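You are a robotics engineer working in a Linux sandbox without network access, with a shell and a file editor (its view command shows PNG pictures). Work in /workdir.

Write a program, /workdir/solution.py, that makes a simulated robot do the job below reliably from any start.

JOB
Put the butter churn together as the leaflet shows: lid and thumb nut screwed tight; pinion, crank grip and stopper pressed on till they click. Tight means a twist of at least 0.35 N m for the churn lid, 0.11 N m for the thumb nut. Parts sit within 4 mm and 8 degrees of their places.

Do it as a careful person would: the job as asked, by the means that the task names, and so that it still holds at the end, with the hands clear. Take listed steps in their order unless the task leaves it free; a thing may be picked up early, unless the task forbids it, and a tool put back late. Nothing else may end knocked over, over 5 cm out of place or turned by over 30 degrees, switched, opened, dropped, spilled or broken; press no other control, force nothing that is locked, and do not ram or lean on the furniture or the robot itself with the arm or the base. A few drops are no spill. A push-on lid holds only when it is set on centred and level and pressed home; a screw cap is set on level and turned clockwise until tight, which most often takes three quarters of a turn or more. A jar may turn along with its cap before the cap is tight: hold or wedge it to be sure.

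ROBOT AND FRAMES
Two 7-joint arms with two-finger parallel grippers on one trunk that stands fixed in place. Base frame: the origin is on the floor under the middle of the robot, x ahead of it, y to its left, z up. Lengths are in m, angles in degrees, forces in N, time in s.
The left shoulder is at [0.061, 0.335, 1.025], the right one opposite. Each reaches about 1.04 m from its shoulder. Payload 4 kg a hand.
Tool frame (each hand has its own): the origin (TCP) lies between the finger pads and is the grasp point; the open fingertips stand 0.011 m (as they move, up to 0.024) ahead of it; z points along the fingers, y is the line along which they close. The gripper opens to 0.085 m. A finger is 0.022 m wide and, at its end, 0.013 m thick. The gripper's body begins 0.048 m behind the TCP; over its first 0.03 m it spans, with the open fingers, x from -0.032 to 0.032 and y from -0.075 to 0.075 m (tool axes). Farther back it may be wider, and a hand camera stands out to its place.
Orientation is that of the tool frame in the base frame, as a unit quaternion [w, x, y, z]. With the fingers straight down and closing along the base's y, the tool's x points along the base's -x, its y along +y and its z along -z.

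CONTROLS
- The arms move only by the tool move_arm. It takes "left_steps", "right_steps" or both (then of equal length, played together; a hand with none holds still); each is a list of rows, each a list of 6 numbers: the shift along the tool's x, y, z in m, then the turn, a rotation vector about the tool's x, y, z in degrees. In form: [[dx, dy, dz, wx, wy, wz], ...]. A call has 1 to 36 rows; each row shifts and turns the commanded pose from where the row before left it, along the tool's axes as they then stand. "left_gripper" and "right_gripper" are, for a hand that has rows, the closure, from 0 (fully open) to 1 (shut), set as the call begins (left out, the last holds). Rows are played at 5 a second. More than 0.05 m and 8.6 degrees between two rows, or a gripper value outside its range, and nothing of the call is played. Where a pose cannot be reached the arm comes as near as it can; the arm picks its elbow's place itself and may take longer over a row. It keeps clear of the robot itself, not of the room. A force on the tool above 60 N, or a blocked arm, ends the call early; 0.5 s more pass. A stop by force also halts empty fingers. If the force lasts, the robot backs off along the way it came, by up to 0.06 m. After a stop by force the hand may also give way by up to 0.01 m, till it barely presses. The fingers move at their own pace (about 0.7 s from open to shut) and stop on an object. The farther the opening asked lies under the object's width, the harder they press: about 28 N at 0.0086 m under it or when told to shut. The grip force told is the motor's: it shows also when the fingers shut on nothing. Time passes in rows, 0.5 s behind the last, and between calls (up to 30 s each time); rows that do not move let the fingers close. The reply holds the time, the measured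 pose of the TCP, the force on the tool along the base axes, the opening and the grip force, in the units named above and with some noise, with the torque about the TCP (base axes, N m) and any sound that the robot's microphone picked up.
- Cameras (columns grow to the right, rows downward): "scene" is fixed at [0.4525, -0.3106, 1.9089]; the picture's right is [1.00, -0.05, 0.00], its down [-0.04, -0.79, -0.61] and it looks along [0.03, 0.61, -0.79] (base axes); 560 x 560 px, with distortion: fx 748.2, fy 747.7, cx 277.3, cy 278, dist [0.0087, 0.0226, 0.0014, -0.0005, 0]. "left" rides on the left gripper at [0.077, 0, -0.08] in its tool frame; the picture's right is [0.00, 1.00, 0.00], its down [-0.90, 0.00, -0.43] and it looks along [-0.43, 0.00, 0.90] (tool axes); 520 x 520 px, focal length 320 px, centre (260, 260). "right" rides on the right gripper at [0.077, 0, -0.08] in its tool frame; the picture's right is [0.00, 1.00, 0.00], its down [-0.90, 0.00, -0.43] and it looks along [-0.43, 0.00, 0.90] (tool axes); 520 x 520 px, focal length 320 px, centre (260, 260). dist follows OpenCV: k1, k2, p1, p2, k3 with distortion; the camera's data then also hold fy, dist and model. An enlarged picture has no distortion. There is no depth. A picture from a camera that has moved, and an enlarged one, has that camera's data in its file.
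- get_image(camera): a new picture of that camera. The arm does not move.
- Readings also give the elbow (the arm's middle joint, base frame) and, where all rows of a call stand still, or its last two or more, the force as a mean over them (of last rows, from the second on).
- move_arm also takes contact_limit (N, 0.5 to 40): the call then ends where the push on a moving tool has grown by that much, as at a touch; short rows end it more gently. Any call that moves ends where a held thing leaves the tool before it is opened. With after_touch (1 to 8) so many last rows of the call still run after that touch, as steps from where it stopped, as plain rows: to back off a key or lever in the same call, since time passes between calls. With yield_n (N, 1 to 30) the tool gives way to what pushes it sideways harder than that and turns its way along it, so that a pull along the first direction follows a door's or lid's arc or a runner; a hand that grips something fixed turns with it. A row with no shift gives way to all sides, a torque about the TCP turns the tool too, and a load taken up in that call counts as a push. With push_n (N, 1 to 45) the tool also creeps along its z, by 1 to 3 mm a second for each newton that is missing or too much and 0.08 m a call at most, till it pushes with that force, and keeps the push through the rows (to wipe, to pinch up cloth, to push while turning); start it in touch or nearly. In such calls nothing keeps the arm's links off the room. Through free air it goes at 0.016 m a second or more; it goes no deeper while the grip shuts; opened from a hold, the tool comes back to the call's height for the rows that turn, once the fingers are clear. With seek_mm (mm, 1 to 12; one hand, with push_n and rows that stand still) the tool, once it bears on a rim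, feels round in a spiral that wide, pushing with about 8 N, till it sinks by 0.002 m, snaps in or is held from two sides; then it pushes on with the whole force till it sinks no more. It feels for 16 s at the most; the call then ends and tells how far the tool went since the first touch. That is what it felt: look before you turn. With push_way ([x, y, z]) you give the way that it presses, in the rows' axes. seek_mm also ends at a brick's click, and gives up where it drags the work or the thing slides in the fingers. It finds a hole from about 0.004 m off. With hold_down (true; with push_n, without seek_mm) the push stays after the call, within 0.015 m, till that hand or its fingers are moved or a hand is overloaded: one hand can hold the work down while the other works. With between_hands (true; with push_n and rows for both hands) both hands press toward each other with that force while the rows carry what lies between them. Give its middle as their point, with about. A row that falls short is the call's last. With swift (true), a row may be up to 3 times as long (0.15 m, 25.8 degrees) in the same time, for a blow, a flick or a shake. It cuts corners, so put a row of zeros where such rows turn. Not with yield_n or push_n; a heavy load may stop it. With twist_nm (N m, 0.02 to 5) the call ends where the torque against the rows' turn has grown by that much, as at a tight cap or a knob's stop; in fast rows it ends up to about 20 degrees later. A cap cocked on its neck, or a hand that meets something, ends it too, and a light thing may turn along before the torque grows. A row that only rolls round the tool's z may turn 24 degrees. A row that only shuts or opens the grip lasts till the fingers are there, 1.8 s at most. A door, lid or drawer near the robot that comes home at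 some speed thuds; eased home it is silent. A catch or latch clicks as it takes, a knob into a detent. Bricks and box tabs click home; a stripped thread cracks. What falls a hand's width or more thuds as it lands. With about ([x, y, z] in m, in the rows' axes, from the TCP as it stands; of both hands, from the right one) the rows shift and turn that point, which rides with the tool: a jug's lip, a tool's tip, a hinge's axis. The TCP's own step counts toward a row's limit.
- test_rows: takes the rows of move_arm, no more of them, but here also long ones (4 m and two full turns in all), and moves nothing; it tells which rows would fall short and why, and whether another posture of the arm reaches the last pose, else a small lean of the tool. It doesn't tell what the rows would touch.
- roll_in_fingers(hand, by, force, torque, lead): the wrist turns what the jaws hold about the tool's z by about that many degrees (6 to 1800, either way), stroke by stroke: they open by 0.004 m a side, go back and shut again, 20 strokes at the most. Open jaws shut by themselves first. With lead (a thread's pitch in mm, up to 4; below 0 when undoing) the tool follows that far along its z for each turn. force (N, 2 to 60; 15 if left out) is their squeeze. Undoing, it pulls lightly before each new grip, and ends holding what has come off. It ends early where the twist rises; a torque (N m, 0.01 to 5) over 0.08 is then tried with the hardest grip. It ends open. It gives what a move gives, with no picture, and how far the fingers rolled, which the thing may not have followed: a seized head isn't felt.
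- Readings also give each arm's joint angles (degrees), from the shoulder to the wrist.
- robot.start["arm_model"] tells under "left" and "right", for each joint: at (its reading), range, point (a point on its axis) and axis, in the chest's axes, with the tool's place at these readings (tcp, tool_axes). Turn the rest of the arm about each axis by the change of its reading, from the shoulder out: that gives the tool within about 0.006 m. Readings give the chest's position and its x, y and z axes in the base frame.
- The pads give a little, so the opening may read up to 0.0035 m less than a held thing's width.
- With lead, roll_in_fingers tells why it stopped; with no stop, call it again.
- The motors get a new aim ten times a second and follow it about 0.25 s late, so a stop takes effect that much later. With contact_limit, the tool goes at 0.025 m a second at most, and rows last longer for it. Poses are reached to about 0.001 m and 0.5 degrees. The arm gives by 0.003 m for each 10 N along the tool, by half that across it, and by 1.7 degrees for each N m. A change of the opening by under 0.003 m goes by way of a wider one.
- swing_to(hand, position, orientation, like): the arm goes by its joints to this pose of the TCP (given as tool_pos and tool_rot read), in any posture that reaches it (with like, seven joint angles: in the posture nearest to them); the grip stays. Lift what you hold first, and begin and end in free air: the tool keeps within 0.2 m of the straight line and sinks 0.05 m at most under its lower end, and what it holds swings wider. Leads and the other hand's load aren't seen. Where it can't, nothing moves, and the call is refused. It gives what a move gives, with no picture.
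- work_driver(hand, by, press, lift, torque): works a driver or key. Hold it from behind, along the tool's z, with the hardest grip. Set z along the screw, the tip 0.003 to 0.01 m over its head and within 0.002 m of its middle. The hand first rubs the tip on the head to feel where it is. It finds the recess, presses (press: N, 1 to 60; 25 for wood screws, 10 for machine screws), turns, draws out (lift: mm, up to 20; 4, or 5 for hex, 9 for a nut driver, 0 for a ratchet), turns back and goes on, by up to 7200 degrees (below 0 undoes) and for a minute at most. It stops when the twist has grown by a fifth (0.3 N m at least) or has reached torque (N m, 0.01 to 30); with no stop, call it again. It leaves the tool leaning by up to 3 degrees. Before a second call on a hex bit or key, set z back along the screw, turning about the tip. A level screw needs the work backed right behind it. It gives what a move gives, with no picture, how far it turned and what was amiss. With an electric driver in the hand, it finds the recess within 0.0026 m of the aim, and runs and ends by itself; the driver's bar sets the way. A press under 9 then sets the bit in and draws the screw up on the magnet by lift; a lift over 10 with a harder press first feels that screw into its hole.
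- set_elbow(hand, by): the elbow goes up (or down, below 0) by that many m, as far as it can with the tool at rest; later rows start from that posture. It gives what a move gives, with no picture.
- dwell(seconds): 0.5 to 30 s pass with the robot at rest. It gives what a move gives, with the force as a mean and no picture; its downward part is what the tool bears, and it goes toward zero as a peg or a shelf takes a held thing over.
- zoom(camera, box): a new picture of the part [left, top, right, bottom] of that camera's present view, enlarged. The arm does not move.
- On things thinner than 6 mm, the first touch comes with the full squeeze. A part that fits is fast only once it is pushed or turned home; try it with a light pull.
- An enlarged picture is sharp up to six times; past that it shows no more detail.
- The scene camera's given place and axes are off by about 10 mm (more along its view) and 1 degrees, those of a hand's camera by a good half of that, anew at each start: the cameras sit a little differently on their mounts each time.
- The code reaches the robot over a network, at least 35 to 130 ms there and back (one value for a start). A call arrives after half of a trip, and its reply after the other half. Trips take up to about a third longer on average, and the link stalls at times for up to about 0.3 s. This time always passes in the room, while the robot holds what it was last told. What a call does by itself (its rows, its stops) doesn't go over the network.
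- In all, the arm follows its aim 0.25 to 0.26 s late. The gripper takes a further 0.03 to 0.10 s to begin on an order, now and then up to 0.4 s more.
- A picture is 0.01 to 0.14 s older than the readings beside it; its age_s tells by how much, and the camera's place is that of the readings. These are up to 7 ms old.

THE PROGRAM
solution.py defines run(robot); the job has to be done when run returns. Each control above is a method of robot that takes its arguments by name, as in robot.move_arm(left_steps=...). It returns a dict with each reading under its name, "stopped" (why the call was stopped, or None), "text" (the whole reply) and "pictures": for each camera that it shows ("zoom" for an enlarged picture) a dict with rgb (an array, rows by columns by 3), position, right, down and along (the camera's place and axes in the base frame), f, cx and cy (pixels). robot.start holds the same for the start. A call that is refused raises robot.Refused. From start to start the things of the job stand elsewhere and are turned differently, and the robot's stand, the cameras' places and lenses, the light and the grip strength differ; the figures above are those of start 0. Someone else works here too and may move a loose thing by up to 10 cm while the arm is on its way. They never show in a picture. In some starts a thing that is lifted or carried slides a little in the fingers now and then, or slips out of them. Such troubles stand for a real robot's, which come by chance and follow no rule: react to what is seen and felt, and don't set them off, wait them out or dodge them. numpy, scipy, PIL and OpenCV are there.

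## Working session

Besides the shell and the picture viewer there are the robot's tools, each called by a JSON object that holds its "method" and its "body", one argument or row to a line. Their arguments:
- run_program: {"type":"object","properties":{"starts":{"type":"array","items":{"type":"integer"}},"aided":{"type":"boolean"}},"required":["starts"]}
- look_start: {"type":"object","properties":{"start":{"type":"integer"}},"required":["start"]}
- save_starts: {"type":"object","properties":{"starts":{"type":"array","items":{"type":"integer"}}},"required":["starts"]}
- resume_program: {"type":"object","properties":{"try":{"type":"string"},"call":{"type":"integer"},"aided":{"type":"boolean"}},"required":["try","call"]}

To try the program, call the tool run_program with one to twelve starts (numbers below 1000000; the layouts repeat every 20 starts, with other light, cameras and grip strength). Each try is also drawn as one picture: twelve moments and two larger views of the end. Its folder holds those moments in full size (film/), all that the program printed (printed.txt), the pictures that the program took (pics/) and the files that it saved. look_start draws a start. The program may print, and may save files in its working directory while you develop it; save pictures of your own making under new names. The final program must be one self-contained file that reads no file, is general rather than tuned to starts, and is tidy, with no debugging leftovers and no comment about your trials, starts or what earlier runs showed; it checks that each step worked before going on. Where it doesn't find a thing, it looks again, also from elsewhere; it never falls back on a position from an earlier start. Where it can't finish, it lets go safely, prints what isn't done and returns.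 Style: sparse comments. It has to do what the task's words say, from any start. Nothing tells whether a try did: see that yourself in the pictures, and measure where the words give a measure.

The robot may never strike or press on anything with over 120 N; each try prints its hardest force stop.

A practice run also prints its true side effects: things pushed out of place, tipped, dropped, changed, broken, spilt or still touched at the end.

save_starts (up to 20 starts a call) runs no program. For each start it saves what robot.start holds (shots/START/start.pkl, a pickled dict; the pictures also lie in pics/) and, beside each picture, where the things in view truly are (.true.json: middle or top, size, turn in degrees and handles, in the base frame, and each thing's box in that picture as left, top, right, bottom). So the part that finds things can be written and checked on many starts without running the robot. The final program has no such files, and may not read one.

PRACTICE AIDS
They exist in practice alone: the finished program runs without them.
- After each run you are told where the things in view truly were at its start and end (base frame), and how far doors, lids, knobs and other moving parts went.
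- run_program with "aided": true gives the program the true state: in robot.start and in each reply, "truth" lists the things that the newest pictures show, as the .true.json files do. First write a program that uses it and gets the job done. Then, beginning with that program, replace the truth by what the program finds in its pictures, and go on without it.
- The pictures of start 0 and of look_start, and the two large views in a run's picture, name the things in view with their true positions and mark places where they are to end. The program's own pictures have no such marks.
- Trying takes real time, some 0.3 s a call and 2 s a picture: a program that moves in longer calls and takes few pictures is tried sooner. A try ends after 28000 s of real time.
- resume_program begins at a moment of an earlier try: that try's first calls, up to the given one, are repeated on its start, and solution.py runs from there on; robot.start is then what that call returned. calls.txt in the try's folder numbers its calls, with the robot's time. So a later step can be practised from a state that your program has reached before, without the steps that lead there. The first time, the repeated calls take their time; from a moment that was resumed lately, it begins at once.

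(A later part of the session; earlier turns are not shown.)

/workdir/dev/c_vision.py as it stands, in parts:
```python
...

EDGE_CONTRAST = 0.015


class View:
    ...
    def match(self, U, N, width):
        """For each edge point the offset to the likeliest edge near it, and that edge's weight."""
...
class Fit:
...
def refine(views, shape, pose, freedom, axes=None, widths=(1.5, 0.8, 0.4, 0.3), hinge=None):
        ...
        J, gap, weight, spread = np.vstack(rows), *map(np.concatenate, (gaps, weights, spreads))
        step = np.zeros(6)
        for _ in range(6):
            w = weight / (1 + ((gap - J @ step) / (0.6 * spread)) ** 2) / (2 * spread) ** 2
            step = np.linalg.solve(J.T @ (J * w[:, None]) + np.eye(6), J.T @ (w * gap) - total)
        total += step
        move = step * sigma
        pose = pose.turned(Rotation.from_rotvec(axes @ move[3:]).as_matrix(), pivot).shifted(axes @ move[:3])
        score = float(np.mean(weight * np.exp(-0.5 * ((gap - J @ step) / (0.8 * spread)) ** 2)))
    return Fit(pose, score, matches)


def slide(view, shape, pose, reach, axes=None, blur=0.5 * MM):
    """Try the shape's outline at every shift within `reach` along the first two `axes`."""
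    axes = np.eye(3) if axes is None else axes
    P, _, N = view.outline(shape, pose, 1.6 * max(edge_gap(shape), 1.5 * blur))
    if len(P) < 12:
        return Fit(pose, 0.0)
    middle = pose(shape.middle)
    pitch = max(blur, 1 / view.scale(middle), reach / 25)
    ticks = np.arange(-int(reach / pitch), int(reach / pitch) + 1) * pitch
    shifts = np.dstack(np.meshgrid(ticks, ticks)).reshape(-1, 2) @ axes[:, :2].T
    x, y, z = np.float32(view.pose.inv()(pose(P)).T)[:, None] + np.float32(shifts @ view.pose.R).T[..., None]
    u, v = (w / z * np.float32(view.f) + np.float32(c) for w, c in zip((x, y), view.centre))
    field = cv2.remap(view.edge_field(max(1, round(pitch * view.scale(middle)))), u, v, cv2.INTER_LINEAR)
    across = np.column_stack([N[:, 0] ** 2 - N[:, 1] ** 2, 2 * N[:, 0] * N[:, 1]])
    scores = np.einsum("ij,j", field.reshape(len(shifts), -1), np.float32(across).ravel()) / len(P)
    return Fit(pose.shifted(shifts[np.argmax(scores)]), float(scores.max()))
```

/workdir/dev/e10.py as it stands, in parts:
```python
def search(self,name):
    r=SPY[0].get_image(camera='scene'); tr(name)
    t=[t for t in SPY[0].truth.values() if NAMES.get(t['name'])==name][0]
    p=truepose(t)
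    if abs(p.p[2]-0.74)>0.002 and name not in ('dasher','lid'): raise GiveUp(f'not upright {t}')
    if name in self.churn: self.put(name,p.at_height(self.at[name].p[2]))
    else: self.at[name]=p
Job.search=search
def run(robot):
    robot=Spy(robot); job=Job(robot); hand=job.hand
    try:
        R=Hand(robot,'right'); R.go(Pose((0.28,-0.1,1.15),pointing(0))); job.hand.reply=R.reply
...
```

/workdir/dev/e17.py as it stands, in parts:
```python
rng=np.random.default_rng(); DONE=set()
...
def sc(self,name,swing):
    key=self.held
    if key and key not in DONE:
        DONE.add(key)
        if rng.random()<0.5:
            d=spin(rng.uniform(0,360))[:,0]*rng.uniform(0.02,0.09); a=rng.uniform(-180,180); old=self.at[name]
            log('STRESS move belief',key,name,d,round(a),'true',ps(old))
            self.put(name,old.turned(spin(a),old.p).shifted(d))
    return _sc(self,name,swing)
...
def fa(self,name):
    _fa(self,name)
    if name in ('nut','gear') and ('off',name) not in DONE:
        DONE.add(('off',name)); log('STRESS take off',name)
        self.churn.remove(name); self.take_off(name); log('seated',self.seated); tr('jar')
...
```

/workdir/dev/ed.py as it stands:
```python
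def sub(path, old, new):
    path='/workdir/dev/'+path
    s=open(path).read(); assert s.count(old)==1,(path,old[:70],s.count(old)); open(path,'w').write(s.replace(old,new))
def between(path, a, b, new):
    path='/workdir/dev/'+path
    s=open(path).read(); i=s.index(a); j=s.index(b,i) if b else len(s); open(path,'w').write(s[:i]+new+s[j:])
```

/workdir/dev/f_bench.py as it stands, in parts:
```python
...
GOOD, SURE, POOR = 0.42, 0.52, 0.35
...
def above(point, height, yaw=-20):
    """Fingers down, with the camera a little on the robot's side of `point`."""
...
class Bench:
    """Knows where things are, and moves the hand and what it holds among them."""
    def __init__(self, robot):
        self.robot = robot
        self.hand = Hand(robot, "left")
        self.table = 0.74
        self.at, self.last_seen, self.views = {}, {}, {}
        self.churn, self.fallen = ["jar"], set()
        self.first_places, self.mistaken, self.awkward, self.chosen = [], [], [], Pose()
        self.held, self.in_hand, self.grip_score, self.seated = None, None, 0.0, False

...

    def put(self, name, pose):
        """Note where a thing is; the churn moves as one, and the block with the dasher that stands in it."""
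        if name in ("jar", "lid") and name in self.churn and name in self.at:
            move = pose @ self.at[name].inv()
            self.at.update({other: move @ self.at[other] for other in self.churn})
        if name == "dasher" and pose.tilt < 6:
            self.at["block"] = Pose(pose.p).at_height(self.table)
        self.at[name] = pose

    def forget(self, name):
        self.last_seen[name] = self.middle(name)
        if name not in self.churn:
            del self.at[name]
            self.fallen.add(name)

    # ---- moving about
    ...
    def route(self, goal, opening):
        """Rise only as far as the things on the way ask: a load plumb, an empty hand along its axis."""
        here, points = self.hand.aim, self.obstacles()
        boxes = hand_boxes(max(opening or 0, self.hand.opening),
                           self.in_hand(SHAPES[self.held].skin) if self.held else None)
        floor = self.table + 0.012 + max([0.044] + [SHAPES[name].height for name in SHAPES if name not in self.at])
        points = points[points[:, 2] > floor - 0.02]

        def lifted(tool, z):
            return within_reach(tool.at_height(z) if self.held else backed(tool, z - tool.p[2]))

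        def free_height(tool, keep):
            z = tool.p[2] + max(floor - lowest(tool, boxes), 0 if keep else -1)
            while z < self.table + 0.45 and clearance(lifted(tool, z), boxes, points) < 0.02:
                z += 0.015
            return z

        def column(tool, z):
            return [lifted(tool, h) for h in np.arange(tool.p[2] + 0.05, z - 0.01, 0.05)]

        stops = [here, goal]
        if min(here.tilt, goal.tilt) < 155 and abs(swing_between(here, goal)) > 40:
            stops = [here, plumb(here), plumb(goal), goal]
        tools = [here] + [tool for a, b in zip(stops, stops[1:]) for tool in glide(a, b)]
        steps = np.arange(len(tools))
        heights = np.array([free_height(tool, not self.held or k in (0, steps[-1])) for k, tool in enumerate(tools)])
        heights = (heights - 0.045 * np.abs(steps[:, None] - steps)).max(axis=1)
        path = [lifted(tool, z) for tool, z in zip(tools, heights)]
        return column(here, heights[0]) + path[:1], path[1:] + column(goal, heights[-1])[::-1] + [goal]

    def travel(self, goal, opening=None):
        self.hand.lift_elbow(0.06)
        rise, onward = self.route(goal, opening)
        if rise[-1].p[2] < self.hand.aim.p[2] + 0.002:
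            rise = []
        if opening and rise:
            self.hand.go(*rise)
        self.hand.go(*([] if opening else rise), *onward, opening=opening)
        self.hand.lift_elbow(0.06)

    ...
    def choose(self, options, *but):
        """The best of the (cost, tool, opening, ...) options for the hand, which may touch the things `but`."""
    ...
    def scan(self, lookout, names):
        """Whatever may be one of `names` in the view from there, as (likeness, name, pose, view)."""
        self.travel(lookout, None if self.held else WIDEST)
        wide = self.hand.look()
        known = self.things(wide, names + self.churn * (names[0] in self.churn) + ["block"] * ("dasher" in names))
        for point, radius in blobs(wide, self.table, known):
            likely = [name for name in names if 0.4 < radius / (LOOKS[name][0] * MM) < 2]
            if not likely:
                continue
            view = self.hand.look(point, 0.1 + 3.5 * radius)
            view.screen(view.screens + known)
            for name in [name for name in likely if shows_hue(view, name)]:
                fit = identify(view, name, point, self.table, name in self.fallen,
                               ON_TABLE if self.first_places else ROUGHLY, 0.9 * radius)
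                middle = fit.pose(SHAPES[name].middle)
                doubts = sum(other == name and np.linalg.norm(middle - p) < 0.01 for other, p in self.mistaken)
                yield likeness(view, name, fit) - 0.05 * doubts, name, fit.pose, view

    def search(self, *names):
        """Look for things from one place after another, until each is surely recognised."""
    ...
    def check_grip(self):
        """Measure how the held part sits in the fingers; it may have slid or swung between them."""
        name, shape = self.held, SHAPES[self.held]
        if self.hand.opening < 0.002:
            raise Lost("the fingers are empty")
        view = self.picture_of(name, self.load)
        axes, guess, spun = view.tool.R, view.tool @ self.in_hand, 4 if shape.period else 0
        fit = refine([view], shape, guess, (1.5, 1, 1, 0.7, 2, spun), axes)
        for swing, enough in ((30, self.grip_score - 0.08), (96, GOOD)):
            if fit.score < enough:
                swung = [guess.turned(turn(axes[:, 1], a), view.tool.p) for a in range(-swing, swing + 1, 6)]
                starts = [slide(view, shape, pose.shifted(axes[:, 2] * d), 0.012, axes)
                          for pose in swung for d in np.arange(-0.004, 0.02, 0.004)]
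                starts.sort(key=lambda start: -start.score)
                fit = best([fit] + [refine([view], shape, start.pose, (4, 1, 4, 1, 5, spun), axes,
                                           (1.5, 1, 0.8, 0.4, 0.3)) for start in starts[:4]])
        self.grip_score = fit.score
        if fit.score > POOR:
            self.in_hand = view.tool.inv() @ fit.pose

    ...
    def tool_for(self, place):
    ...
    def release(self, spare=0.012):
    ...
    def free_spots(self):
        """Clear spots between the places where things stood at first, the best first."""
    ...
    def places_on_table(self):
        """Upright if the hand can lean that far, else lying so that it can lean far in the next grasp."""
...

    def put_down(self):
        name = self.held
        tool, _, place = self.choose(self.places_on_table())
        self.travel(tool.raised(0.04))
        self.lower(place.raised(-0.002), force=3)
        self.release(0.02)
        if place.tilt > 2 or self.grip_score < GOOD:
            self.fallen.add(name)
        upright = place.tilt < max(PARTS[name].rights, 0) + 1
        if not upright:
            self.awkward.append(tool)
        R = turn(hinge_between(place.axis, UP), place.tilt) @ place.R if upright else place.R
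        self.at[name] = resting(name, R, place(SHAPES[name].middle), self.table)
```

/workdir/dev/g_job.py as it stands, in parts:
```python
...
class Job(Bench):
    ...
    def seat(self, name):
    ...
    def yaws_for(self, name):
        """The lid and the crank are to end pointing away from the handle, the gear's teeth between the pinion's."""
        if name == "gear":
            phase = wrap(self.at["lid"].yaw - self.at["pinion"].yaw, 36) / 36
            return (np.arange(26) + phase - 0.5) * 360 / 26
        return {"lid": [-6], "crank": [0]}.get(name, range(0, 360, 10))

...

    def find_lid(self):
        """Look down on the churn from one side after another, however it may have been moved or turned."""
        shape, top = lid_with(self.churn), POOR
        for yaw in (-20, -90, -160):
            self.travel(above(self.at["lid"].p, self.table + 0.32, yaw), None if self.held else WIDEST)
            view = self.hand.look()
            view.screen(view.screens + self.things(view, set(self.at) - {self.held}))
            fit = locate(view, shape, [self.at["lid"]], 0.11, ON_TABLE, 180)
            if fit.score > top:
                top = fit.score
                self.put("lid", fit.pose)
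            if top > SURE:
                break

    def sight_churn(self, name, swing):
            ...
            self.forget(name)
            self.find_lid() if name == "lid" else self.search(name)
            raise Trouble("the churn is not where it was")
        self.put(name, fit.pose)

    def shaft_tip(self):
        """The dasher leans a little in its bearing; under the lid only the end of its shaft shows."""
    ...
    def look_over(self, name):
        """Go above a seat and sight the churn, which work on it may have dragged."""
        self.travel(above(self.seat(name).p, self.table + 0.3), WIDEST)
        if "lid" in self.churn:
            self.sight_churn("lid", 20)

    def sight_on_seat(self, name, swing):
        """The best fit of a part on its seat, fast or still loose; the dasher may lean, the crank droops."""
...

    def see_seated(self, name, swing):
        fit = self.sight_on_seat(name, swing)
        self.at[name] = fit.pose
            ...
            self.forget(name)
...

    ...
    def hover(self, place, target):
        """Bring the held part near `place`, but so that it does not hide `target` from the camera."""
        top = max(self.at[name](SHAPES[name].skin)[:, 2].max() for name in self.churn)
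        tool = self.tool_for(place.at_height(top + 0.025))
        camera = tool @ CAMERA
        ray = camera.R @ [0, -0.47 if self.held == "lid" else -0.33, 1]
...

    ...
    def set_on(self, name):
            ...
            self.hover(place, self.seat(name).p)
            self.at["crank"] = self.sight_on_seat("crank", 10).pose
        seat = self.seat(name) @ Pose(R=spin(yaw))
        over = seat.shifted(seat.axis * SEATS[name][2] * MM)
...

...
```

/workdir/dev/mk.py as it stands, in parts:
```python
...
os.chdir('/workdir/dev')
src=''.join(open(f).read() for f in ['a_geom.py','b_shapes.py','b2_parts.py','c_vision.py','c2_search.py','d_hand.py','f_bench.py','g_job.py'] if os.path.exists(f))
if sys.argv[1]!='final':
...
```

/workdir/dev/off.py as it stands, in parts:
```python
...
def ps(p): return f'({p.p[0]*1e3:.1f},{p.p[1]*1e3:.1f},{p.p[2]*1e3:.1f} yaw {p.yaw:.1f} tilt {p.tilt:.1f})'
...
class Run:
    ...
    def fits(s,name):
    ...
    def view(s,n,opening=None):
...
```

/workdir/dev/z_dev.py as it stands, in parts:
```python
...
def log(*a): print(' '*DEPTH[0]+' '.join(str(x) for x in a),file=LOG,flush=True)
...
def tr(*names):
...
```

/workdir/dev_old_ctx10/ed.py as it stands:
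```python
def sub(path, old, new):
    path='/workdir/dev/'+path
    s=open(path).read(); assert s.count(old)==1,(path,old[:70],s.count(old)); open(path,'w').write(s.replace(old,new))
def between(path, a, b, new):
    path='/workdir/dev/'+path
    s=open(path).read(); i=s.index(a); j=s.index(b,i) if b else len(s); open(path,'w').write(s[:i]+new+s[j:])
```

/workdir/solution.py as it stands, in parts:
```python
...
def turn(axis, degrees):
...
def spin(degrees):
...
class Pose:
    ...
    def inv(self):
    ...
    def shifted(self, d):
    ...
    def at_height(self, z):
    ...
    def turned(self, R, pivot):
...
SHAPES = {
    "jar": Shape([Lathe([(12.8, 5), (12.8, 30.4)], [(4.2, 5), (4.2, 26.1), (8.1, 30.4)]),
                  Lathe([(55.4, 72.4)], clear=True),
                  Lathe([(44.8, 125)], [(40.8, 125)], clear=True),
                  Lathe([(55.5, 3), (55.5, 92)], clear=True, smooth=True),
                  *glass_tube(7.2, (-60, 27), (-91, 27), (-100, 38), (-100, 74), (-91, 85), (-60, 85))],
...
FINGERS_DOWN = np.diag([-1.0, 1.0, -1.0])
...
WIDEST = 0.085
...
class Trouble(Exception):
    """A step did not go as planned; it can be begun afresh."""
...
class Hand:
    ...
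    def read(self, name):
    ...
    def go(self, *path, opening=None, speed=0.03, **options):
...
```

```bash
cd /workdir; cat > /tmp/e.py <<'EOF'
exec(open('/workdir/dev/ed.py').read())
sub('c_vision.py','''EDGE_CONTRAST = 0.015
''','''EDGE_CONTRAST = 0.015
ENOUGH_POINTS = 64  # a fit of fewer edge points scores less
''')
sub('c_vision.py','''        score = float(np.mean(weight * np.exp(-0.5 * ((gap - J @ step) / (0.8 * spread)) ** 2)))
''','''        score = float(weight @ np.exp(-0.5 * ((gap - J @ step) / (0.8 * spread)) ** 2)) / max(len(gap), ENOUGH_POINTS)
''')
sub('c_vision.py','''np.float32(across).ravel()) / len(P)
    return Fit(pose.shifted(shifts[np.argmax(scores)]), float(scores.max()))''','''np.float32(across).ravel())
    return Fit(pose.shifted(shifts[np.argmax(scores)]), float(scores.max()) / max(len(P), ENOUGH_POINTS / 2))''')
sub('f_bench.py','''it may have slid or swung between them."""''','''it may have slid, swung or rolled between them."""''')
sub('f_bench.py','''                swung = [guess.turned(turn(axes[:, 1], a), view.tool.p) for a in range(-swing, swing + 1, 6)]
                starts = [slide(view, shape, pose.shifted(axes[:, 2] * d), 0.012, axes)
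                          for pose in swung for d in np.arange(-0.004, 0.02, 0.004)]
''','''                poses = [guess.turned(turn(axes[:, 1], a), view.tool.p) for a in range(-swing, swing + 1, 6)]
                poses += [guess @ Pose(R=spin(a)) for a in range(6, 90, 6) if name == "dasher"]
                starts = [slide(view, shape, pose.shifted(axes[:, 2] * d), 0.012, axes)
                          for pose in poses for d in np.arange(-0.004, 0.02, 0.004)]
''')
sub('f_bench.py','''        self.churn, self.fallen = ["jar"], set()
''','''        self.churn, self.fallen, self.astray = ["jar"], set(), False
''')
sub('f_bench.py','''        if name not in self.churn:
            del self.at[name]
            self.fallen.add(name)
''','''        if name in self.churn:
            self.astray = True
        else:
            del self.at[name]
            self.fallen.add(name)
''')
sub('f_bench.py','''        floor = self.table + 0.012 + max([0.044] + [SHAPES[name].height for name in SHAPES if name not in self.at])
''','''        unplaced = [SHAPES[name].height for name in SHAPES if name not in self.at]
        floor = max([self.table + height for height in [0.044] + unplaced] + [self.top()] * self.astray) + 0.012
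''') if 0 else None
sub('f_bench.py','''        points = points[points[:, 2] > floor - 0.02]
''','''        floor = max(floor, self.top_of_churn() + 0.012) if self.astray else floor
        points = points[points[:, 2] > floor - 0.02]
''')
sub('f_bench.py','''    def put(self, name, pose):
''','''    def top_of_churn(self):
        return max(self.at[name](SHAPES[name].skin)[:, 2].max() for name in self.churn)

    def put(self, name, pose):
''')
sub('g_job.py','''        top = max(self.at[name](SHAPES[name].skin)[:, 2].max() for name in self.churn)
        tool = self.tool_for(place.at_height(top + 0.025))
''','''        tool = self.tool_for(place.at_height(self.top_of_churn() + 0.025))
''')
sub('g_job.py','''            raise Trouble("the churn is not where it was")
        self.put(name, fit.pose)
''','''            raise Trouble("the churn is not where it was")
        self.put(name, fit.pose)
        self.astray = False
''')
sub('g_job.py','''            self.at["crank"] = self.sight_on_seat("crank", 10).pose
''','''            self.sight_crank()
''')
sub('g_job.py','''    def see_seated(self, name, swing):
''','''    def sight_crank(self):
        fit = self.sight_on_seat("crank", 10)
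        if fit.score < GOOD:
            self.look_over("crank")
            self.at["crank"] = self.sight_on_seat("crank", 180).pose
            raise Trouble("the crank is not where it was")
        self.at["crank"] = fit.pose

    def see_seated(self, name, swing):
''')
sub('g_job.py','''        self.travel(above(self.seat(name).p, self.table + 0.3), WIDEST)
''','''        self.travel(above(self.seat(name).p, self.table + 0.3), WIDEST)
''')
sub('f_bench.py','''    def travel(self, goal, opening=None):
''','''    def travel(self, goal, opening=None):
        """Go to `goal`; empty fingers take the `opening` on the way."""
        opening = None if self.held else opening
''')
sub('f_bench.py','''self.travel(lookout, None if self.held else WIDEST)''','''self.travel(lookout, WIDEST)''')
sub('g_job.py','''yaw), None if self.held else WIDEST)''','''yaw), WIDEST)''')
sub('f_bench.py','''    def put_down(self):
        name = self.held
        tool, _, place = self.choose(self.places_on_table())
''','''    def let_down(self):
        """Lower the held part over a clear spot, however it hangs, and let go where it touches."""
        name, spot = self.held, self.free_spots()[0][1]
        self.travel(above(spot, self.table + 0.03 + 2 * SHAPES[name].reach))
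        self.hand.go(self.hand.aim.at_height(self.table + 0.027), speed=0.005, contact_limit=3)
        self.release(0.03)
        self.forget(name)

    def put_down(self):
        name = self.held
        try:
            tool, _, place = self.choose(self.places_on_table())
        except GiveUp:
            return self.let_down()
''')
EOF
python3 /tmp/e.py; python3 dev/mk.py final; awk 'length>120{print FNR": "length}' solution.py; cp dev/final_044.py solution.py; cat > /tmp/t.py <<'EOF'
exec(open('/workdir/dev/off.py').read())
r=Run('046_start107')
class H: pass
b=Bench.__new__(Bench); b.hand=H(); b.hand.opening=0.0078; b.at={}; b.held='dasher'
F=r.fits('dasher'); v=r.view(84); b.in_hand=v.tool.inv()@Pose(*F[84]['pose']); b.grip_score=.64
for n in (99,102):
    v=r.view(n); b.hand.pose=v.tool; b.picture_of=lambda *a: v
    t=time.time(); b.check_grip(); print(n,b.grip_score,ps(Pose(R=FINGERS_DOWN)@b.in_hand),time.time()-t)
EOF
python3 /tmp/t.py
```

```text
99 0.5968098667123113 (2.3,-0.0,-160.2 yaw 106.2 tilt 0.2) 1.3483364582061768
102 0.5940984673051575 (2.2,0.1,-160.2 yaw 106.1 tilt 0.3) 0.005785226821899414
```

```bash
cd /workdir; python3 - <<'EOF'
import glob,re,pickle
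n=0
for f in sorted(glob.glob('/workdir/runs/0[34]*/log.txt')):
    L=open(f).read().split('\n'); seen={}; touched=set()
    for l in L:
        m=re.match(r' *grip (\w+) s=',l)
        if m: touched.add(m.group(1))
        m=re.match(r' *TRUTH (.*?) \[([\d.]+), ([\d.]+), ([\d.]+)\] ([-\d.]+) tilt (\w+)',l)
        if m and m.group(1)!='churn jar':
            k=m.group(1); p=[float(m.group(i)) for i in (2,3,5)]
            if k.split()[-1] in touched or k=='pinion gear' and 'pinion' in touched: continue
            if k in seen and max(abs(p[0]-seen[k][0]),abs(p[1]-seen[k][1]))>0.012 and n<25: print(f.split('/')[3],k,seen[k],p,m.group(6)); n+=1
            seen[k]=p
EOF
grep -h EVENTS runs/03[3-9]*/log.txt runs/04[0-3]*/log.txt | grep -o "[a-z]*@[0-9]*:T it is not where\|[a-z]*@[0-9]*:T the fingers m[a-z]*" | sed 's/@[0-9]*//' | sort | uniq -c | sort -rn
```

```text
031_start21 thumb nut [0.651, 0.267, 40.0] [0.635, 0.341, 35.0] 0
033_start53 crank grip [0.783, 0.247, 18.0] [0.731, 0.271, 16.0] 0
033_start54 shaft bush [0.389, 0.528, 39.0] [0.45, 0.547, 37.0] 0
038_start86 thumb nut [0.527, 0.251, 47.0] [0.576, 0.282, 55.0] 0
039_start92 shaft bush [0.349, 0.447, 69.0] [0.413, 0.517, 69.0] 0
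041_start104 thumb nut [0.734, 0.306, 8.0] [0.812, 0.3, 10.0] 0
042_start123 shaft bush [0.323, 0.487, 31.0] [0.416, 0.459, 30.0] 0
042_start124 shaft bush [0.358, 0.429, 74.0] [0.394, 0.499, 74.0] 0
042_start125 shaft bush [0.459, 0.426, 28.0] [0.502, 0.38, 17.0] 0
043_start77 shaft bush [0.388, 0.464, 43.0] [0.457, 0.493, 43.0] 0
043_start83 drive gear [0.276, 0.625, 40.0] [0.343, 0.665, 43.0] 0
      6 bush:T the fingers missed
      6 bush:T it is not where
      4 grip:T it is not where
      2 nut:T the fingers missed
      2 nut:T it is not where
      2 crank:T it is not where
      1 grip:T the fingers missed
      1 gear:T the fingers missed
      1 gear:T it is not where
```

```bash
cd /workdir; cat > /tmp/e.py <<'EOF'
exec(open('/workdir/dev/ed.py').read())
sub('g_job.py','''            self.find_lid() if name == "lid" else self.search(name)
''','''            self.find_lid() if name == "lid" else self.find_jar()
''')
sub('g_job.py','''    def find_lid(self):
''','''    def find_jar(self):
        """What the hand holds may hide the handle, so the jar is taken to have kept its heading."""
        heading = self.at["jar"].R
        self.search("jar")
        self.put("jar", Pose(self.at["jar"].p, heading))

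    def find_lid(self):
''')
sub('e17.py',"a=rng.uniform(-180,180);","a=rng.uniform(-180,180) if name=='lid' else rng.uniform(-10,10);")
sub('e17.py',"if name in ('nut','gear') and","if name in ('nut','gear','bush','crank') and rng.random()<0.3 and")
open('/workdir/dev/e17.py','a').write('''_pk=Job.pick
def pk(self,name):
    _pk(self,name)
    if ('down',name) not in DONE:
        DONE.add(('down',name))
        if rng.random()<0.25 and name!='dasher': log('STRESS let down',name); self.let_down(); tr(name)
Job.pick=pk
_scr=Job.sight_crank
def scr(self):
    if 'crk' not in DONE:
        DONE.add('crk'); log('STRESS crank belief'); self.at['crank']=self.at['crank']@Pose(R=spin(rng.choice([-25,25])))
    _scr(self)
Job.sight_crank=scr
''')
EOF
python3 /tmp/e.py; python3 dev/mk.py e17.py; rm -rf runs/045*/pics runs/046*/pics
```

```text
(no output)
```

{"method": "run_program", "body": {
  "starts": [107,113,114,115,118,119],
  "aided": true
}}

```text
start 107: the program ran to its end; ended at 864 s after 462 calls; force stops 0; side effects: none; picture: runs/047_start107/film.png
truly, at the start (base frame, m): churn jar middle [0.54, 0.548, 0.802], turned -22.0 degrees; churn dasher middle [0.459, 0.704, 0.829], turned 24.0 degrees; shaft bush middle [0.462, 0.422, 0.75], turned 14.0 degrees; drive gear middle [0.26, 0.608, 0.752], turned 49.0 degrees; churn crank middle [0.549, 0.286, 0.756], turned -43.0 degrees; churn lid middle [0.713, 0.402, 0.782], turned -20.0 degrees; pinion gear middle [0.298, 0.48, 0.75], turned 33.0 degrees; thumb nut middle [0.624, 0.327, 0.751], turned 79.0 degrees; crank grip middle [0.81, 0.301, 0.762], turned 76.0 degrees; stopper middle [0.358, 0.729, 0.754], turned 54.0 degrees; dasher block middle [0.459, 0.704, 0.754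], turned 24.0 degrees
truly, at the end (base frame, m): churn jar middle [0.546, 0.548, 0.802], turned -31.0 degrees; churn dasher middle [0.569, 0.535, 0.828], turned -35.0 degrees; shaft bush middle [0.569, 0.535, 0.883], turned -149.0 degrees; drive gear middle [0.603, 0.524, 0.906], turned 5.0 degrees; churn crank middle [0.632, 0.513, 0.934], turned -20.0 degrees; churn lid middle [0.569, 0.535, 0.896], turned -18.0 degrees; pinion gear middle [0.569, 0.535, 0.904], turned 8.0 degrees; thumb nut middle [0.603, 0.524, 0.942], turned -11.0 degrees; crank grip middle [0.66, 0.503, 0.951], turned 35.0 degrees; stopper middle [0.537, 0.545, 0.885], turned 41.0 degrees
The churn is put together.
dasher@90:T the churn is not where it wa; lid@135:T the churn is not where it wa; bush@179:T the churn is not where it wa; gear@237:L it left the fingers; gear@259:T the churn is not where it wa; grip@405:T the churn is not where it wa; grip@413:T the crank is not where it wa

start 113: the program ran to its end; ended at 765 s after 408 calls; force stops 0; side effects: none; picture: runs/047_start113/film.png
truly, at the start (base frame, m): churn jar middle [0.535, 0.504, 0.802], turned -31.0 degrees; churn dasher middle [0.431, 0.663, 0.829], turned 17.0 degrees; shaft bush middle [0.362, 0.416, 0.75], turned 52.0 degrees; drive gear middle [0.361, 0.601, 0.752], turned 43.0 degrees; churn crank middle [0.446, 0.369, 0.756], turned -50.0 degrees; churn lid middle [0.68, 0.384, 0.782], turned -36.0 degrees; pinion gear middle [0.329, 0.521, 0.75], turned 37.0 degrees; thumb nut middle [0.603, 0.23, 0.751], turned 82.0 degrees; crank grip middle [0.783, 0.247, 0.762], turned 18.0 degrees; stopper middle [0.305, 0.657, 0.754], turned 62.0 degrees; dasher block middle [0.431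, 0.663, 0.754], turned 17.0 degrees
truly, at the end (base frame, m): churn jar middle [0.536, 0.501, 0.802], turned -34.0 degrees; churn dasher middle [0.559, 0.486, 0.828], turned -6.0 degrees; shaft bush middle [0.558, 0.486, 0.883], turned 58.0 degrees; drive gear middle [0.589, 0.467, 0.906], turned 9.0 degrees; churn crank middle [0.615, 0.451, 0.934], turned -32.0 degrees; churn lid middle [0.558, 0.486, 0.896], turned -31.0 degrees; pinion gear middle [0.559, 0.486, 0.904], turned 25.0 degrees; thumb nut middle [0.589, 0.467, 0.942], turned -21.0 degrees; crank grip middle [0.641, 0.435, 0.951], turned 19.0 degrees; stopper middle [0.529, 0.504, 0.885], turned -120.0 degrees; dasher block middle [0.431, 0.663, 0.754], turned 17.0 degrees
The churn is put together.
lid@129:T it has slid in the fingers; grip@353:T the crank is not where it wa; stopper@394:T the churn is not where it wa

start 114: the program ran to its end; ended at 673 s after 319 calls; force stops 0; side effects: none; picture: runs/047_start114/film.png
truly, at the start (base frame, m): churn jar middle [0.538, 0.544, 0.802], turned -23.0 degrees; churn dasher middle [0.403, 0.639, 0.829], turned 50.0 degrees; shaft bush middle [0.389, 0.528, 0.75], turned 39.0 degrees; drive gear middle [0.281, 0.589, 0.752], turned 37.0 degrees; churn crank middle [0.481, 0.319, 0.756], turned -32.0 degrees; churn lid middle [0.691, 0.356, 0.782], turned -23.0 degrees; pinion gear middle [0.432, 0.481, 0.75], turned 23.0 degrees; thumb nut middle [0.562, 0.294, 0.751], turned 55.0 degrees; crank grip middle [0.78, 0.287, 0.762], turned 18.0 degrees; stopper middle [0.285, 0.668, 0.754], turned 50.0 degrees; dasher block middle [0.403, 0.639, 0.754], turned 50.0 degrees
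truly, at the end (base frame, m): churn jar middle [0.539, 0.546, 0.802], turned -27.0 degrees; churn dasher middle [0.564, 0.534, 0.828], turned 23.0 degrees; shaft bush middle [0.563, 0.534, 0.883], turned 44.0 degrees; drive gear middle [0.598, 0.523, 0.906], turned 1.0 degrees; churn crank middle [0.627, 0.514, 0.934], turned -16.0 degrees; churn lid middle [0.563, 0.534, 0.896], turned -18.0 degrees; pinion gear middle [0.564, 0.534, 0.904], turned 58.0 degrees; thumb nut middle [0.597, 0.522, 0.942], turned -58.0 degrees; crank grip middle [0.656, 0.505, 0.951], turned 11.0 degrees; stopper middle [0.531, 0.544, 0.885], turned 13.0 degrees; dasher block middle [0.403, 0.639, 0.754], turned 50.0 degrees
The churn is put together.
lid@88:T the churn is not where it wa; pinion@151:T the churn is not where it wa; crank@193:T the churn is not where it wa; grip@285:T the crank is not where it wa

start 115: the program ran to its end; ended at 761 s after 375 calls; force stops 0; side effects: none; picture: runs/047_start115/film.png
truly, at the start (base frame, m): churn jar middle [0.52, 0.503, 0.802], turned -17.0 degrees; churn dasher middle [0.458, 0.659, 0.829], turned 42.0 degrees; shaft bush middle [0.344, 0.557, 0.75], turned 47.0 degrees; drive gear middle [0.372, 0.627, 0.752], turned 52.0 degrees; churn crank middle [0.616, 0.344, 0.756], turned -54.0 degrees; churn lid middle [0.753, 0.417, 0.782], turned 10.0 degrees; pinion gear middle [0.334, 0.457, 0.75], turned 41.0 degrees; thumb nut middle [0.614, 0.239, 0.751], turned 51.0 degrees; crank grip middle [0.739, 0.22, 0.762], turned 27.0 degrees; stopper middle [0.329, 0.685, 0.754], turned 81.0 degrees; dasher block middle [0.458, 0.659, 0.754], turned 42.0 degrees; churn leaflet middle [0.666, 0.772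, 0.873], turned -44.0 degrees
truly, at the end (base frame, m): churn jar middle [0.521, 0.502, 0.802], turned -19.0 degrees; churn dasher middle [0.547, 0.493, 0.828], turned 2.0 degrees; shaft bush middle [0.547, 0.493, 0.883], turned 0.0 degrees; drive gear middle [0.581, 0.483, 0.906], turned 49.0 degrees; churn crank middle [0.611, 0.475, 0.934], turned -16.0 degrees; churn lid middle [0.547, 0.493, 0.896], turned -16.0 degrees; pinion gear middle [0.547, 0.493, 0.904], turned 11.0 degrees; thumb nut middle [0.581, 0.483, 0.942], turned -21.0 degrees; crank grip middle [0.64, 0.466, 0.951], turned 71.0 degrees; stopper middle [0.514, 0.502, 0.885], turned 55.0 degrees; dasher block middle [0.458, 0.659, 0.754], turned 42.0 degrees
The churn is put together.
dasher@63:T the churn is not where it wa; bush@131:T the churn is not where it wa; pinion@166:T the churn is not where it wa; gear@190:T the churn is not where it wa; crank@233:T the churn is not where it wa; nut@257:T the churn is not where it wa; grip@312:T the churn is not where it wa; grip@320:T the crank is not where it wa; stopper@364:T the churn is not where it wa

start 118: the program ran to its end; ended at 719 s after 364 calls; force stops 0; side effects: none; picture: runs/047_start118/film.png
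truly, at the start (base frame, m): churn jar middle [0.548, 0.502, 0.802], turned -38.0 degrees; churn dasher middle [0.384, 0.6, 0.829], turned 65.0 degrees; shaft bush middle [0.407, 0.444, 0.75], turned 12.0 degrees; drive gear middle [0.226, 0.617, 0.752], turned 68.0 degrees; churn crank middle [0.483, 0.377, 0.756], turned -32.0 degrees; churn lid middle [0.699, 0.403, 0.782], turned -30.0 degrees; pinion gear middle [0.302, 0.521, 0.75], turned 12.0 degrees; thumb nut middle [0.664, 0.303, 0.751], turned 52.0 degrees; crank grip middle [0.574, 0.263, 0.762], turned 67.0 degrees; stopper middle [0.41, 0.691, 0.754], turned 70.0 degrees; dasher block middle [0.384, 0.6, 0.754], turned 65.0 degrees
truly, at the end (base frame, m): churn jar middle [0.547, 0.498, 0.802], turned -43.0 degrees; churn dasher middle [0.567, 0.48, 0.828], turned 28.0 degrees; shaft bush middle [0.567, 0.48, 0.883], turned -12.0 degrees; drive gear middle [0.594, 0.457, 0.906], turned 33.0 degrees; churn crank middle [0.617, 0.437, 0.934], turned -42.0 degrees; churn lid middle [0.567, 0.48, 0.896], turned -40.0 degrees; pinion gear middle [0.567, 0.48, 0.904], turned 6.0 degrees; thumb nut middle [0.594, 0.457, 0.942], turned -81.0 degrees; crank grip middle [0.64, 0.416, 0.951], turned 57.0 degrees; stopper middle [0.541, 0.502, 0.885], turned 20.0 degrees; dasher block middle [0.384, 0.6, 0.754], turned 65.0 degrees
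The churn is put together.
dasher@83:T the churn is not where it wa; pinion@172:T the churn is not where it wa; nut@266:T the churn is not where it wa; grip@308:T it is not where it was; grip@331:T the crank is not where it wa

start 119: the program ran to its end; ended at 787 s after 385 calls; force stops 0; side effects: none; picture: runs/047_start119/film.png
truly, at the start (base frame, m): churn jar middle [0.53, 0.545, 0.802], turned -56.0 degrees; churn dasher middle [0.457, 0.681, 0.829], turned 34.0 degrees; shaft bush middle [0.399, 0.464, 0.75], turned 71.0 degrees; drive gear middle [0.253, 0.634, 0.752], turned 75.0 degrees; churn crank middle [0.512, 0.306, 0.756], turned -54.0 degrees; churn lid middle [0.693, 0.347, 0.782], turned -12.0 degrees; pinion gear middle [0.382, 0.541, 0.75], turned 78.0 degrees; thumb nut middle [0.594, 0.26, 0.751], turned 48.0 degrees; crank grip middle [0.66, 0.181, 0.762], turned 16.0 degrees; stopper middle [0.317, 0.674, 0.754], turned 66.0 degrees; dasher block middle [0.457, 0.681, 0.754], turned 34.0 degrees
truly, at the end (base frame, m): churn jar middle [0.529, 0.543, 0.802], turned -59.0 degrees; churn dasher middle [0.542, 0.519, 0.828], turned 11.0 degrees; shaft bush middle [0.542, 0.52, 0.883], turned 90.0 degrees; drive gear middle [0.566, 0.494, 0.906], turned 19.0 degrees; churn crank middle [0.588, 0.471, 0.934], turned -48.0 degrees; churn lid middle [0.542, 0.52, 0.896], turned -46.0 degrees; pinion gear middle [0.542, 0.519, 0.904], turned 22.0 degrees; thumb nut middle [0.567, 0.494, 0.942], turned -55.0 degrees; crank grip middle [0.608, 0.449, 0.951], turned 9.0 degrees; stopper middle [0.519, 0.544, 0.885], turned 11.0 degrees
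The churn is put together.
lid@115:T the churn is not where it wa; bush@160:T the churn is not where it wa; pinion@218:T the churn is not where it wa; crank@261:T the churn is not where it wa; grip@353:T the crank is not where it wa
```

```bash
cd /workdir; for d in runs/047*; do awk '/STRESS let down/{p=1} p{print} /TRUTH/{p=0}' $d/log.txt | sed -E 's/^ *//; s/\{[^}]*\}//; s/ q7.*el \[[^]]*\]//; s/\(left hand\).*asked//' | cut -c1-150; done | head -60; grep -c thud runs/047*/log.txt; grep -h RES runs/047*/log.txt
```

```text
STRESS let down lid
#110 t144.5 move_arm  (697.3,402.7,901.8 yaw -13.6 tilt 0.3) F [-0.2, -0.4, -1.3] Tz 0.02 w 0.0299
#111 t150.2 move_arm  (697.4,402.6,784.9 yaw -13.6 tilt 0.1) F [-0.6, 0.4, -0.6] Tz 0.0 w 0.0299 stopped in row 26 ; the commanded pose now lies on th
#112 t151.3 move_arm  (697.4,402.6,785.0 yaw -13.6 tilt 0.1) F [0.7, 1.0, -0.1] Tz 0.03 w 0.0605
TRUTH churn lid [0.7, 0.402, 0.782] -14.0 tilt 0 [0.74, 0.825]
STRESS let down nut
#318 t493.8 move_arm  (635.9,341.4,806.4 yaw -18.8 tilt 0.1) F [0.4, 0.0, -1.2] Tz 0.01 w 0.0279
#319 t496.1 move_arm  (636.7,340.2,774.6 yaw -18.8 tilt 0.2) F [0.0, 0.2, 0.8] Tz -0.01 w 0.0279 stopped in row 9 ; the commanded pose now lies on the
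#320 t497.3 move_arm  (636.7,340.2,774.6 yaw -18.8 tilt 0.2) F [0.0, 0.2, -0.3] Tz -0.01 w 0.0581
TRUTH thumb nut [0.638, 0.34, 0.751] 100.0 tilt 0 [0.74, 0.762]
STRESS let down stopper
#435 t824.4 move_arm  (376.4,655.9,803.5 yaw 26.3 tilt 0.2) F [-0.3, 0.0, -0.8] Tz 0.03 w 0.0208
#436 t826.6 move_arm  (375.1,656.0,775.0 yaw 26.3 tilt 0.1) F [-0.1, -0.1, 1.0] Tz -0.03 w 0.0208 stopped in row 8 ; the commanded pose now lies on th
#437 t827.7 move_arm  (375.0,656.0,775.0 yaw 26.3 tilt 0.1) F [1.1, 0.4, 0.0] Tz 0.0 w 0.0517
TRUTH stopper [0.377, 0.657, 0.754] 70.0 tilt 0 [0.74, 0.768]
STRESS let down stopper
#374 t705.6 move_arm  (385.1,575.9,803.7 yaw 17.9 tilt 0.1) F [0.5, 0.0, 0.1] Tz -0.02 w 0.0211
#375 t707.8 move_arm  (385.2,577.1,776.5 yaw 17.9 tilt 0.1) F [-0.1, -0.7, 0.2] Tz 0.0 w 0.0211 stopped in row 8 ; the commanded pose now lies on the 
#376 t708.9 move_arm  (385.2,577.1,776.5 yaw 17.9 tilt 0.1) F [-0.1, -0.2, -0.6] Tz -0.02 w 0.0516
TRUTH stopper [0.385, 0.577, 0.754] 70.0 tilt 0 [0.74, 0.768]
STRESS let down stopper
#341 t714.3 move_arm  (387.4,609.0,804.2 yaw 20.7 tilt 0.0) F [-0.5, 0.2, 0.2] Tz -0.02 w 0.0206
#342 t716.5 move_arm  (386.0,608.2,778.3 yaw 20.7 tilt 0.0) F [-1.0, -0.8, 1.5] Tz 0.0 w 0.0206 stopped in row 8 ; the commanded pose now lies on the 
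#343 t717.9 move_arm  (386.0,608.2,778.3 yaw 20.7 tilt 0.0) F [-0.7, -0.2, 0.2] Tz 0.02 w 0.0506
TRUTH stopper [0.387, 0.608, 0.754] 92.0 tilt 0 [0.74, 0.768]
STRESS let down gear
#191 t310.8 move_arm  (425.0,504.9,830.3 yaw 6.0 tilt 0.1) F [-0.1, 0.3, 0.0] Tz -0.02 w 0.0219
#192 t314.1 move_arm  (424.9,505.6,776.5 yaw 6.0 tilt 0.1) F [-0.7, 0.0, 0.5] Tz 0.0 w 0.0219 stopped in row 13 ; the commanded pose now lies on the r
#193 t315.3 move_arm  (424.9,505.6,776.5 yaw 6.0 tilt 0.1) F [0.3, 0.7, -0.2] Tz -0.01 w 0.0521
TRUTH drive gear [0.426, 0.506, 0.752] 54.0 tilt 0 [0.74, 0.765]
STRESS let down lid
#81 t128.1 move_arm  (691.9,355.9,902.7 yaw -17.5 tilt 0.1) F [-0.4, 0.2, -2.8] Tz -0.03 w 0.0297
#82 t133.7 move_arm  (692.5,355.9,785.0 yaw -17.5 tilt 0.1) F [0.9, 0.3, -1.3] Tz -0.03 w 0.0297 stopped in row 25 ; the commanded pose now lies on th
#83 t135.1 move_arm  (692.6,355.9,785.2 yaw -17.5 tilt 0.1) F [0.2, 0.3, -0.1] Tz -0.01 w 0.0595
TRUTH churn lid [0.694, 0.355, 0.782] -18.0 tilt 0 [0.74, 0.825]
STRESS let down pinion
#183 t310.0 move_arm  (370.3,588.9,801.0 yaw 20.0 tilt 0.2) F [-0.2, 0.3, -0.1] Tz -0.03 w 0.0189
#184 t312.1 move_arm  (370.8,588.9,774.6 yaw 20.0 tilt 0.2) F [0.6, -0.5, -0.2] Tz 0.0 w 0.0189 stopped in row 8 ; the commanded pose now lies on the 
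#185 t313.2 move_arm  (370.8,588.9,774.6 yaw 20.0 tilt 0.2) F [0.1, 0.7, 0.6] Tz 0.05 w 0.0487
TRUTH pinion gear [0.372, 0.59, 0.75] 109.0 tilt 0 [0.74, 0.76]
runs/047_start107/log.txt:0
runs/047_start113/log.txt:0
runs/047_start114/log.txt:0
runs/047_start115/log.txt:0
runs/047_start118/log.txt:0
runs/047_start119/log.txt:0
 STRESS move belief dasher jar [-0.0772 -0.0152  0.    ] 5 true (563.7,538.3,740.6 yaw -21.8 tilt 0.0)
STRESS let down lid
 STRESS move belief lid jar [-0.0211 -0.0429  0.    ] 8 true (563.9,538.4,740.6 yaw -21.2 tilt 0.0)
 STRESS move belief bush lid [-0.0073  0.0754  0.    ] 63 true (566.9,537.6,853.6 yaw -14.8 tilt 0.0)
STRESS take off bush
 STRESS move belief gear lid [0.0033 0.0861 0.    ] 115 true (567.0,537.8,853.6 yaw -14.8 tilt 0.0)
STRESS take off gear
STRESS let down nut
 STRESS move belief grip lid [-0.0437  0.0013  0.    ] -155 true (567.3,535.5,853.6 yaw -17.0 tilt 0.0)
 STRESS crank belief
STRESS let down stopper
RES 291 MB 124 s
STRESS take off bush
STRESS take off nut
 STRESS crank belief
STRESS let down stopper
 STRESS move belief stopper lid [-0.0657  0.0163  0.    ] -95 true (558.1,486.2,854.1 yaw -31.3 tilt 0.0)
RES 283 MB 105 s
 STRESS move belief lid jar [-0.0177  0.0167  0.    ] 9 true (563.0,534.9,739.5 yaw -23.1 tilt 0.0)
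 STRESS move belief pinion lid [-0.0152 -0.0353  0.    ] -134 true (562.2,534.6,852.5 yaw -15.6 tilt 0.0)
 STRESS move belief crank lid [ 0.0432 -0.0192  0.    ] 123 true (562.1,535.0,852.5 yaw -16.0 tilt 0.0)
STRESS take off nut
 STRESS crank belief
RES 288 MB 77 s
 STRESS move belief dasher jar [-0.0706 -0.032   0.    ] -7 true (543.4,495.7,740.9 yaw -16.9 tilt 0.0)
 STRESS move belief bush lid [-0.0562 -0.0176  0.    ] 89 true (543.4,494.6,853.9 yaw -14.2 tilt 0.0)
STRESS take off bush
 STRESS move belief pinion lid [ 0.0768 -0.0408  0.    ] -157 true (543.6,494.5,853.9 yaw -14.2 tilt 0.0)
 STRESS move belief gear lid [ 0.0179 -0.0267  0.    ] -46 true (543.6,493.7,853.9 yaw -15.0 tilt 0.0)
STRESS take off gear
 STRESS move belief crank lid [ 0.0142 -0.0202  0.    ] 164 true (543.9,494.6,853.9 yaw -13.9 tilt 0.0)
 STRESS move belief nut lid [-0.0747  0.0388  0.    ] 148 true (543.7,494.6,853.9 yaw -13.9 tilt 0.0)
 STRESS move belief grip lid [ 0.0493 -0.0116  0.    ] 51 true (544.6,493.5,853.9 yaw -15.7 tilt 0.0)
 STRESS crank belief
STRESS let down stopper
 STRESS move belief stopper lid [-0.0004 -0.0419  0.    ] 89 true (544.4,493.8,853.9 yaw -15.7 tilt 0.0)
RES 266 MB 96 s
 STRESS move belief dasher jar [ 0.0333 -0.0085  0.    ] -6 true (568.2,485.5,740.8 yaw -38.6 tilt 0.0)
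 STRESS move belief pinion lid [-0.0075  0.0532  0.    ] -41 true (565.9,484.8,853.8 yaw -35.2 tilt 0.0)
STRESS let down gear
STRESS take off crank
 STRESS move belief nut lid [0.0104 0.0416 0.    ] 51 true (565.3,483.1,853.8 yaw -36.7 tilt 0.0)
 STRESS crank belief
RES 288 MB 85 s
STRESS let down lid
 STRESS move belief lid jar [-0.0193 -0.014   0.    ] 10 true (544.4,523.7,740.7 yaw -55.6 tilt 0.0)
 STRESS move belief bush lid [-0.0682 -0.0306  0.    ] -39 true (542.8,523.2,853.7 yaw -41.9 tilt 0.0)
STRESS let down pinion
 STRESS move belief pinion lid [ 0.0214 -0.07    0.    ] -155 true (542.7,523.2,853.7 yaw -41.9 tilt 0.0)
 STRESS move belief crank lid [0.0313 0.0003 0.    ] -120 true (542.6,523.0,853.7 yaw -42.1 tilt 0.0)
STRESS take off nut
 STRESS crank belief
RES 292 MB 131 s
```

```bash
cd /workdir; cat > /tmp/e.py <<'EOF'
exec(open('/workdir/dev/ed.py').read())
sub('g_job.py','{"lid": [-6]','{"lid": [-9]')
EOF
python3 /tmp/e.py; python3 dev/mk.py e0.py; rm -rf runs/047*/pics; for s in 200 202 203 204 205 206; do rm -rf runs/044_start$s/pics; done
```

```text
(no output)
```

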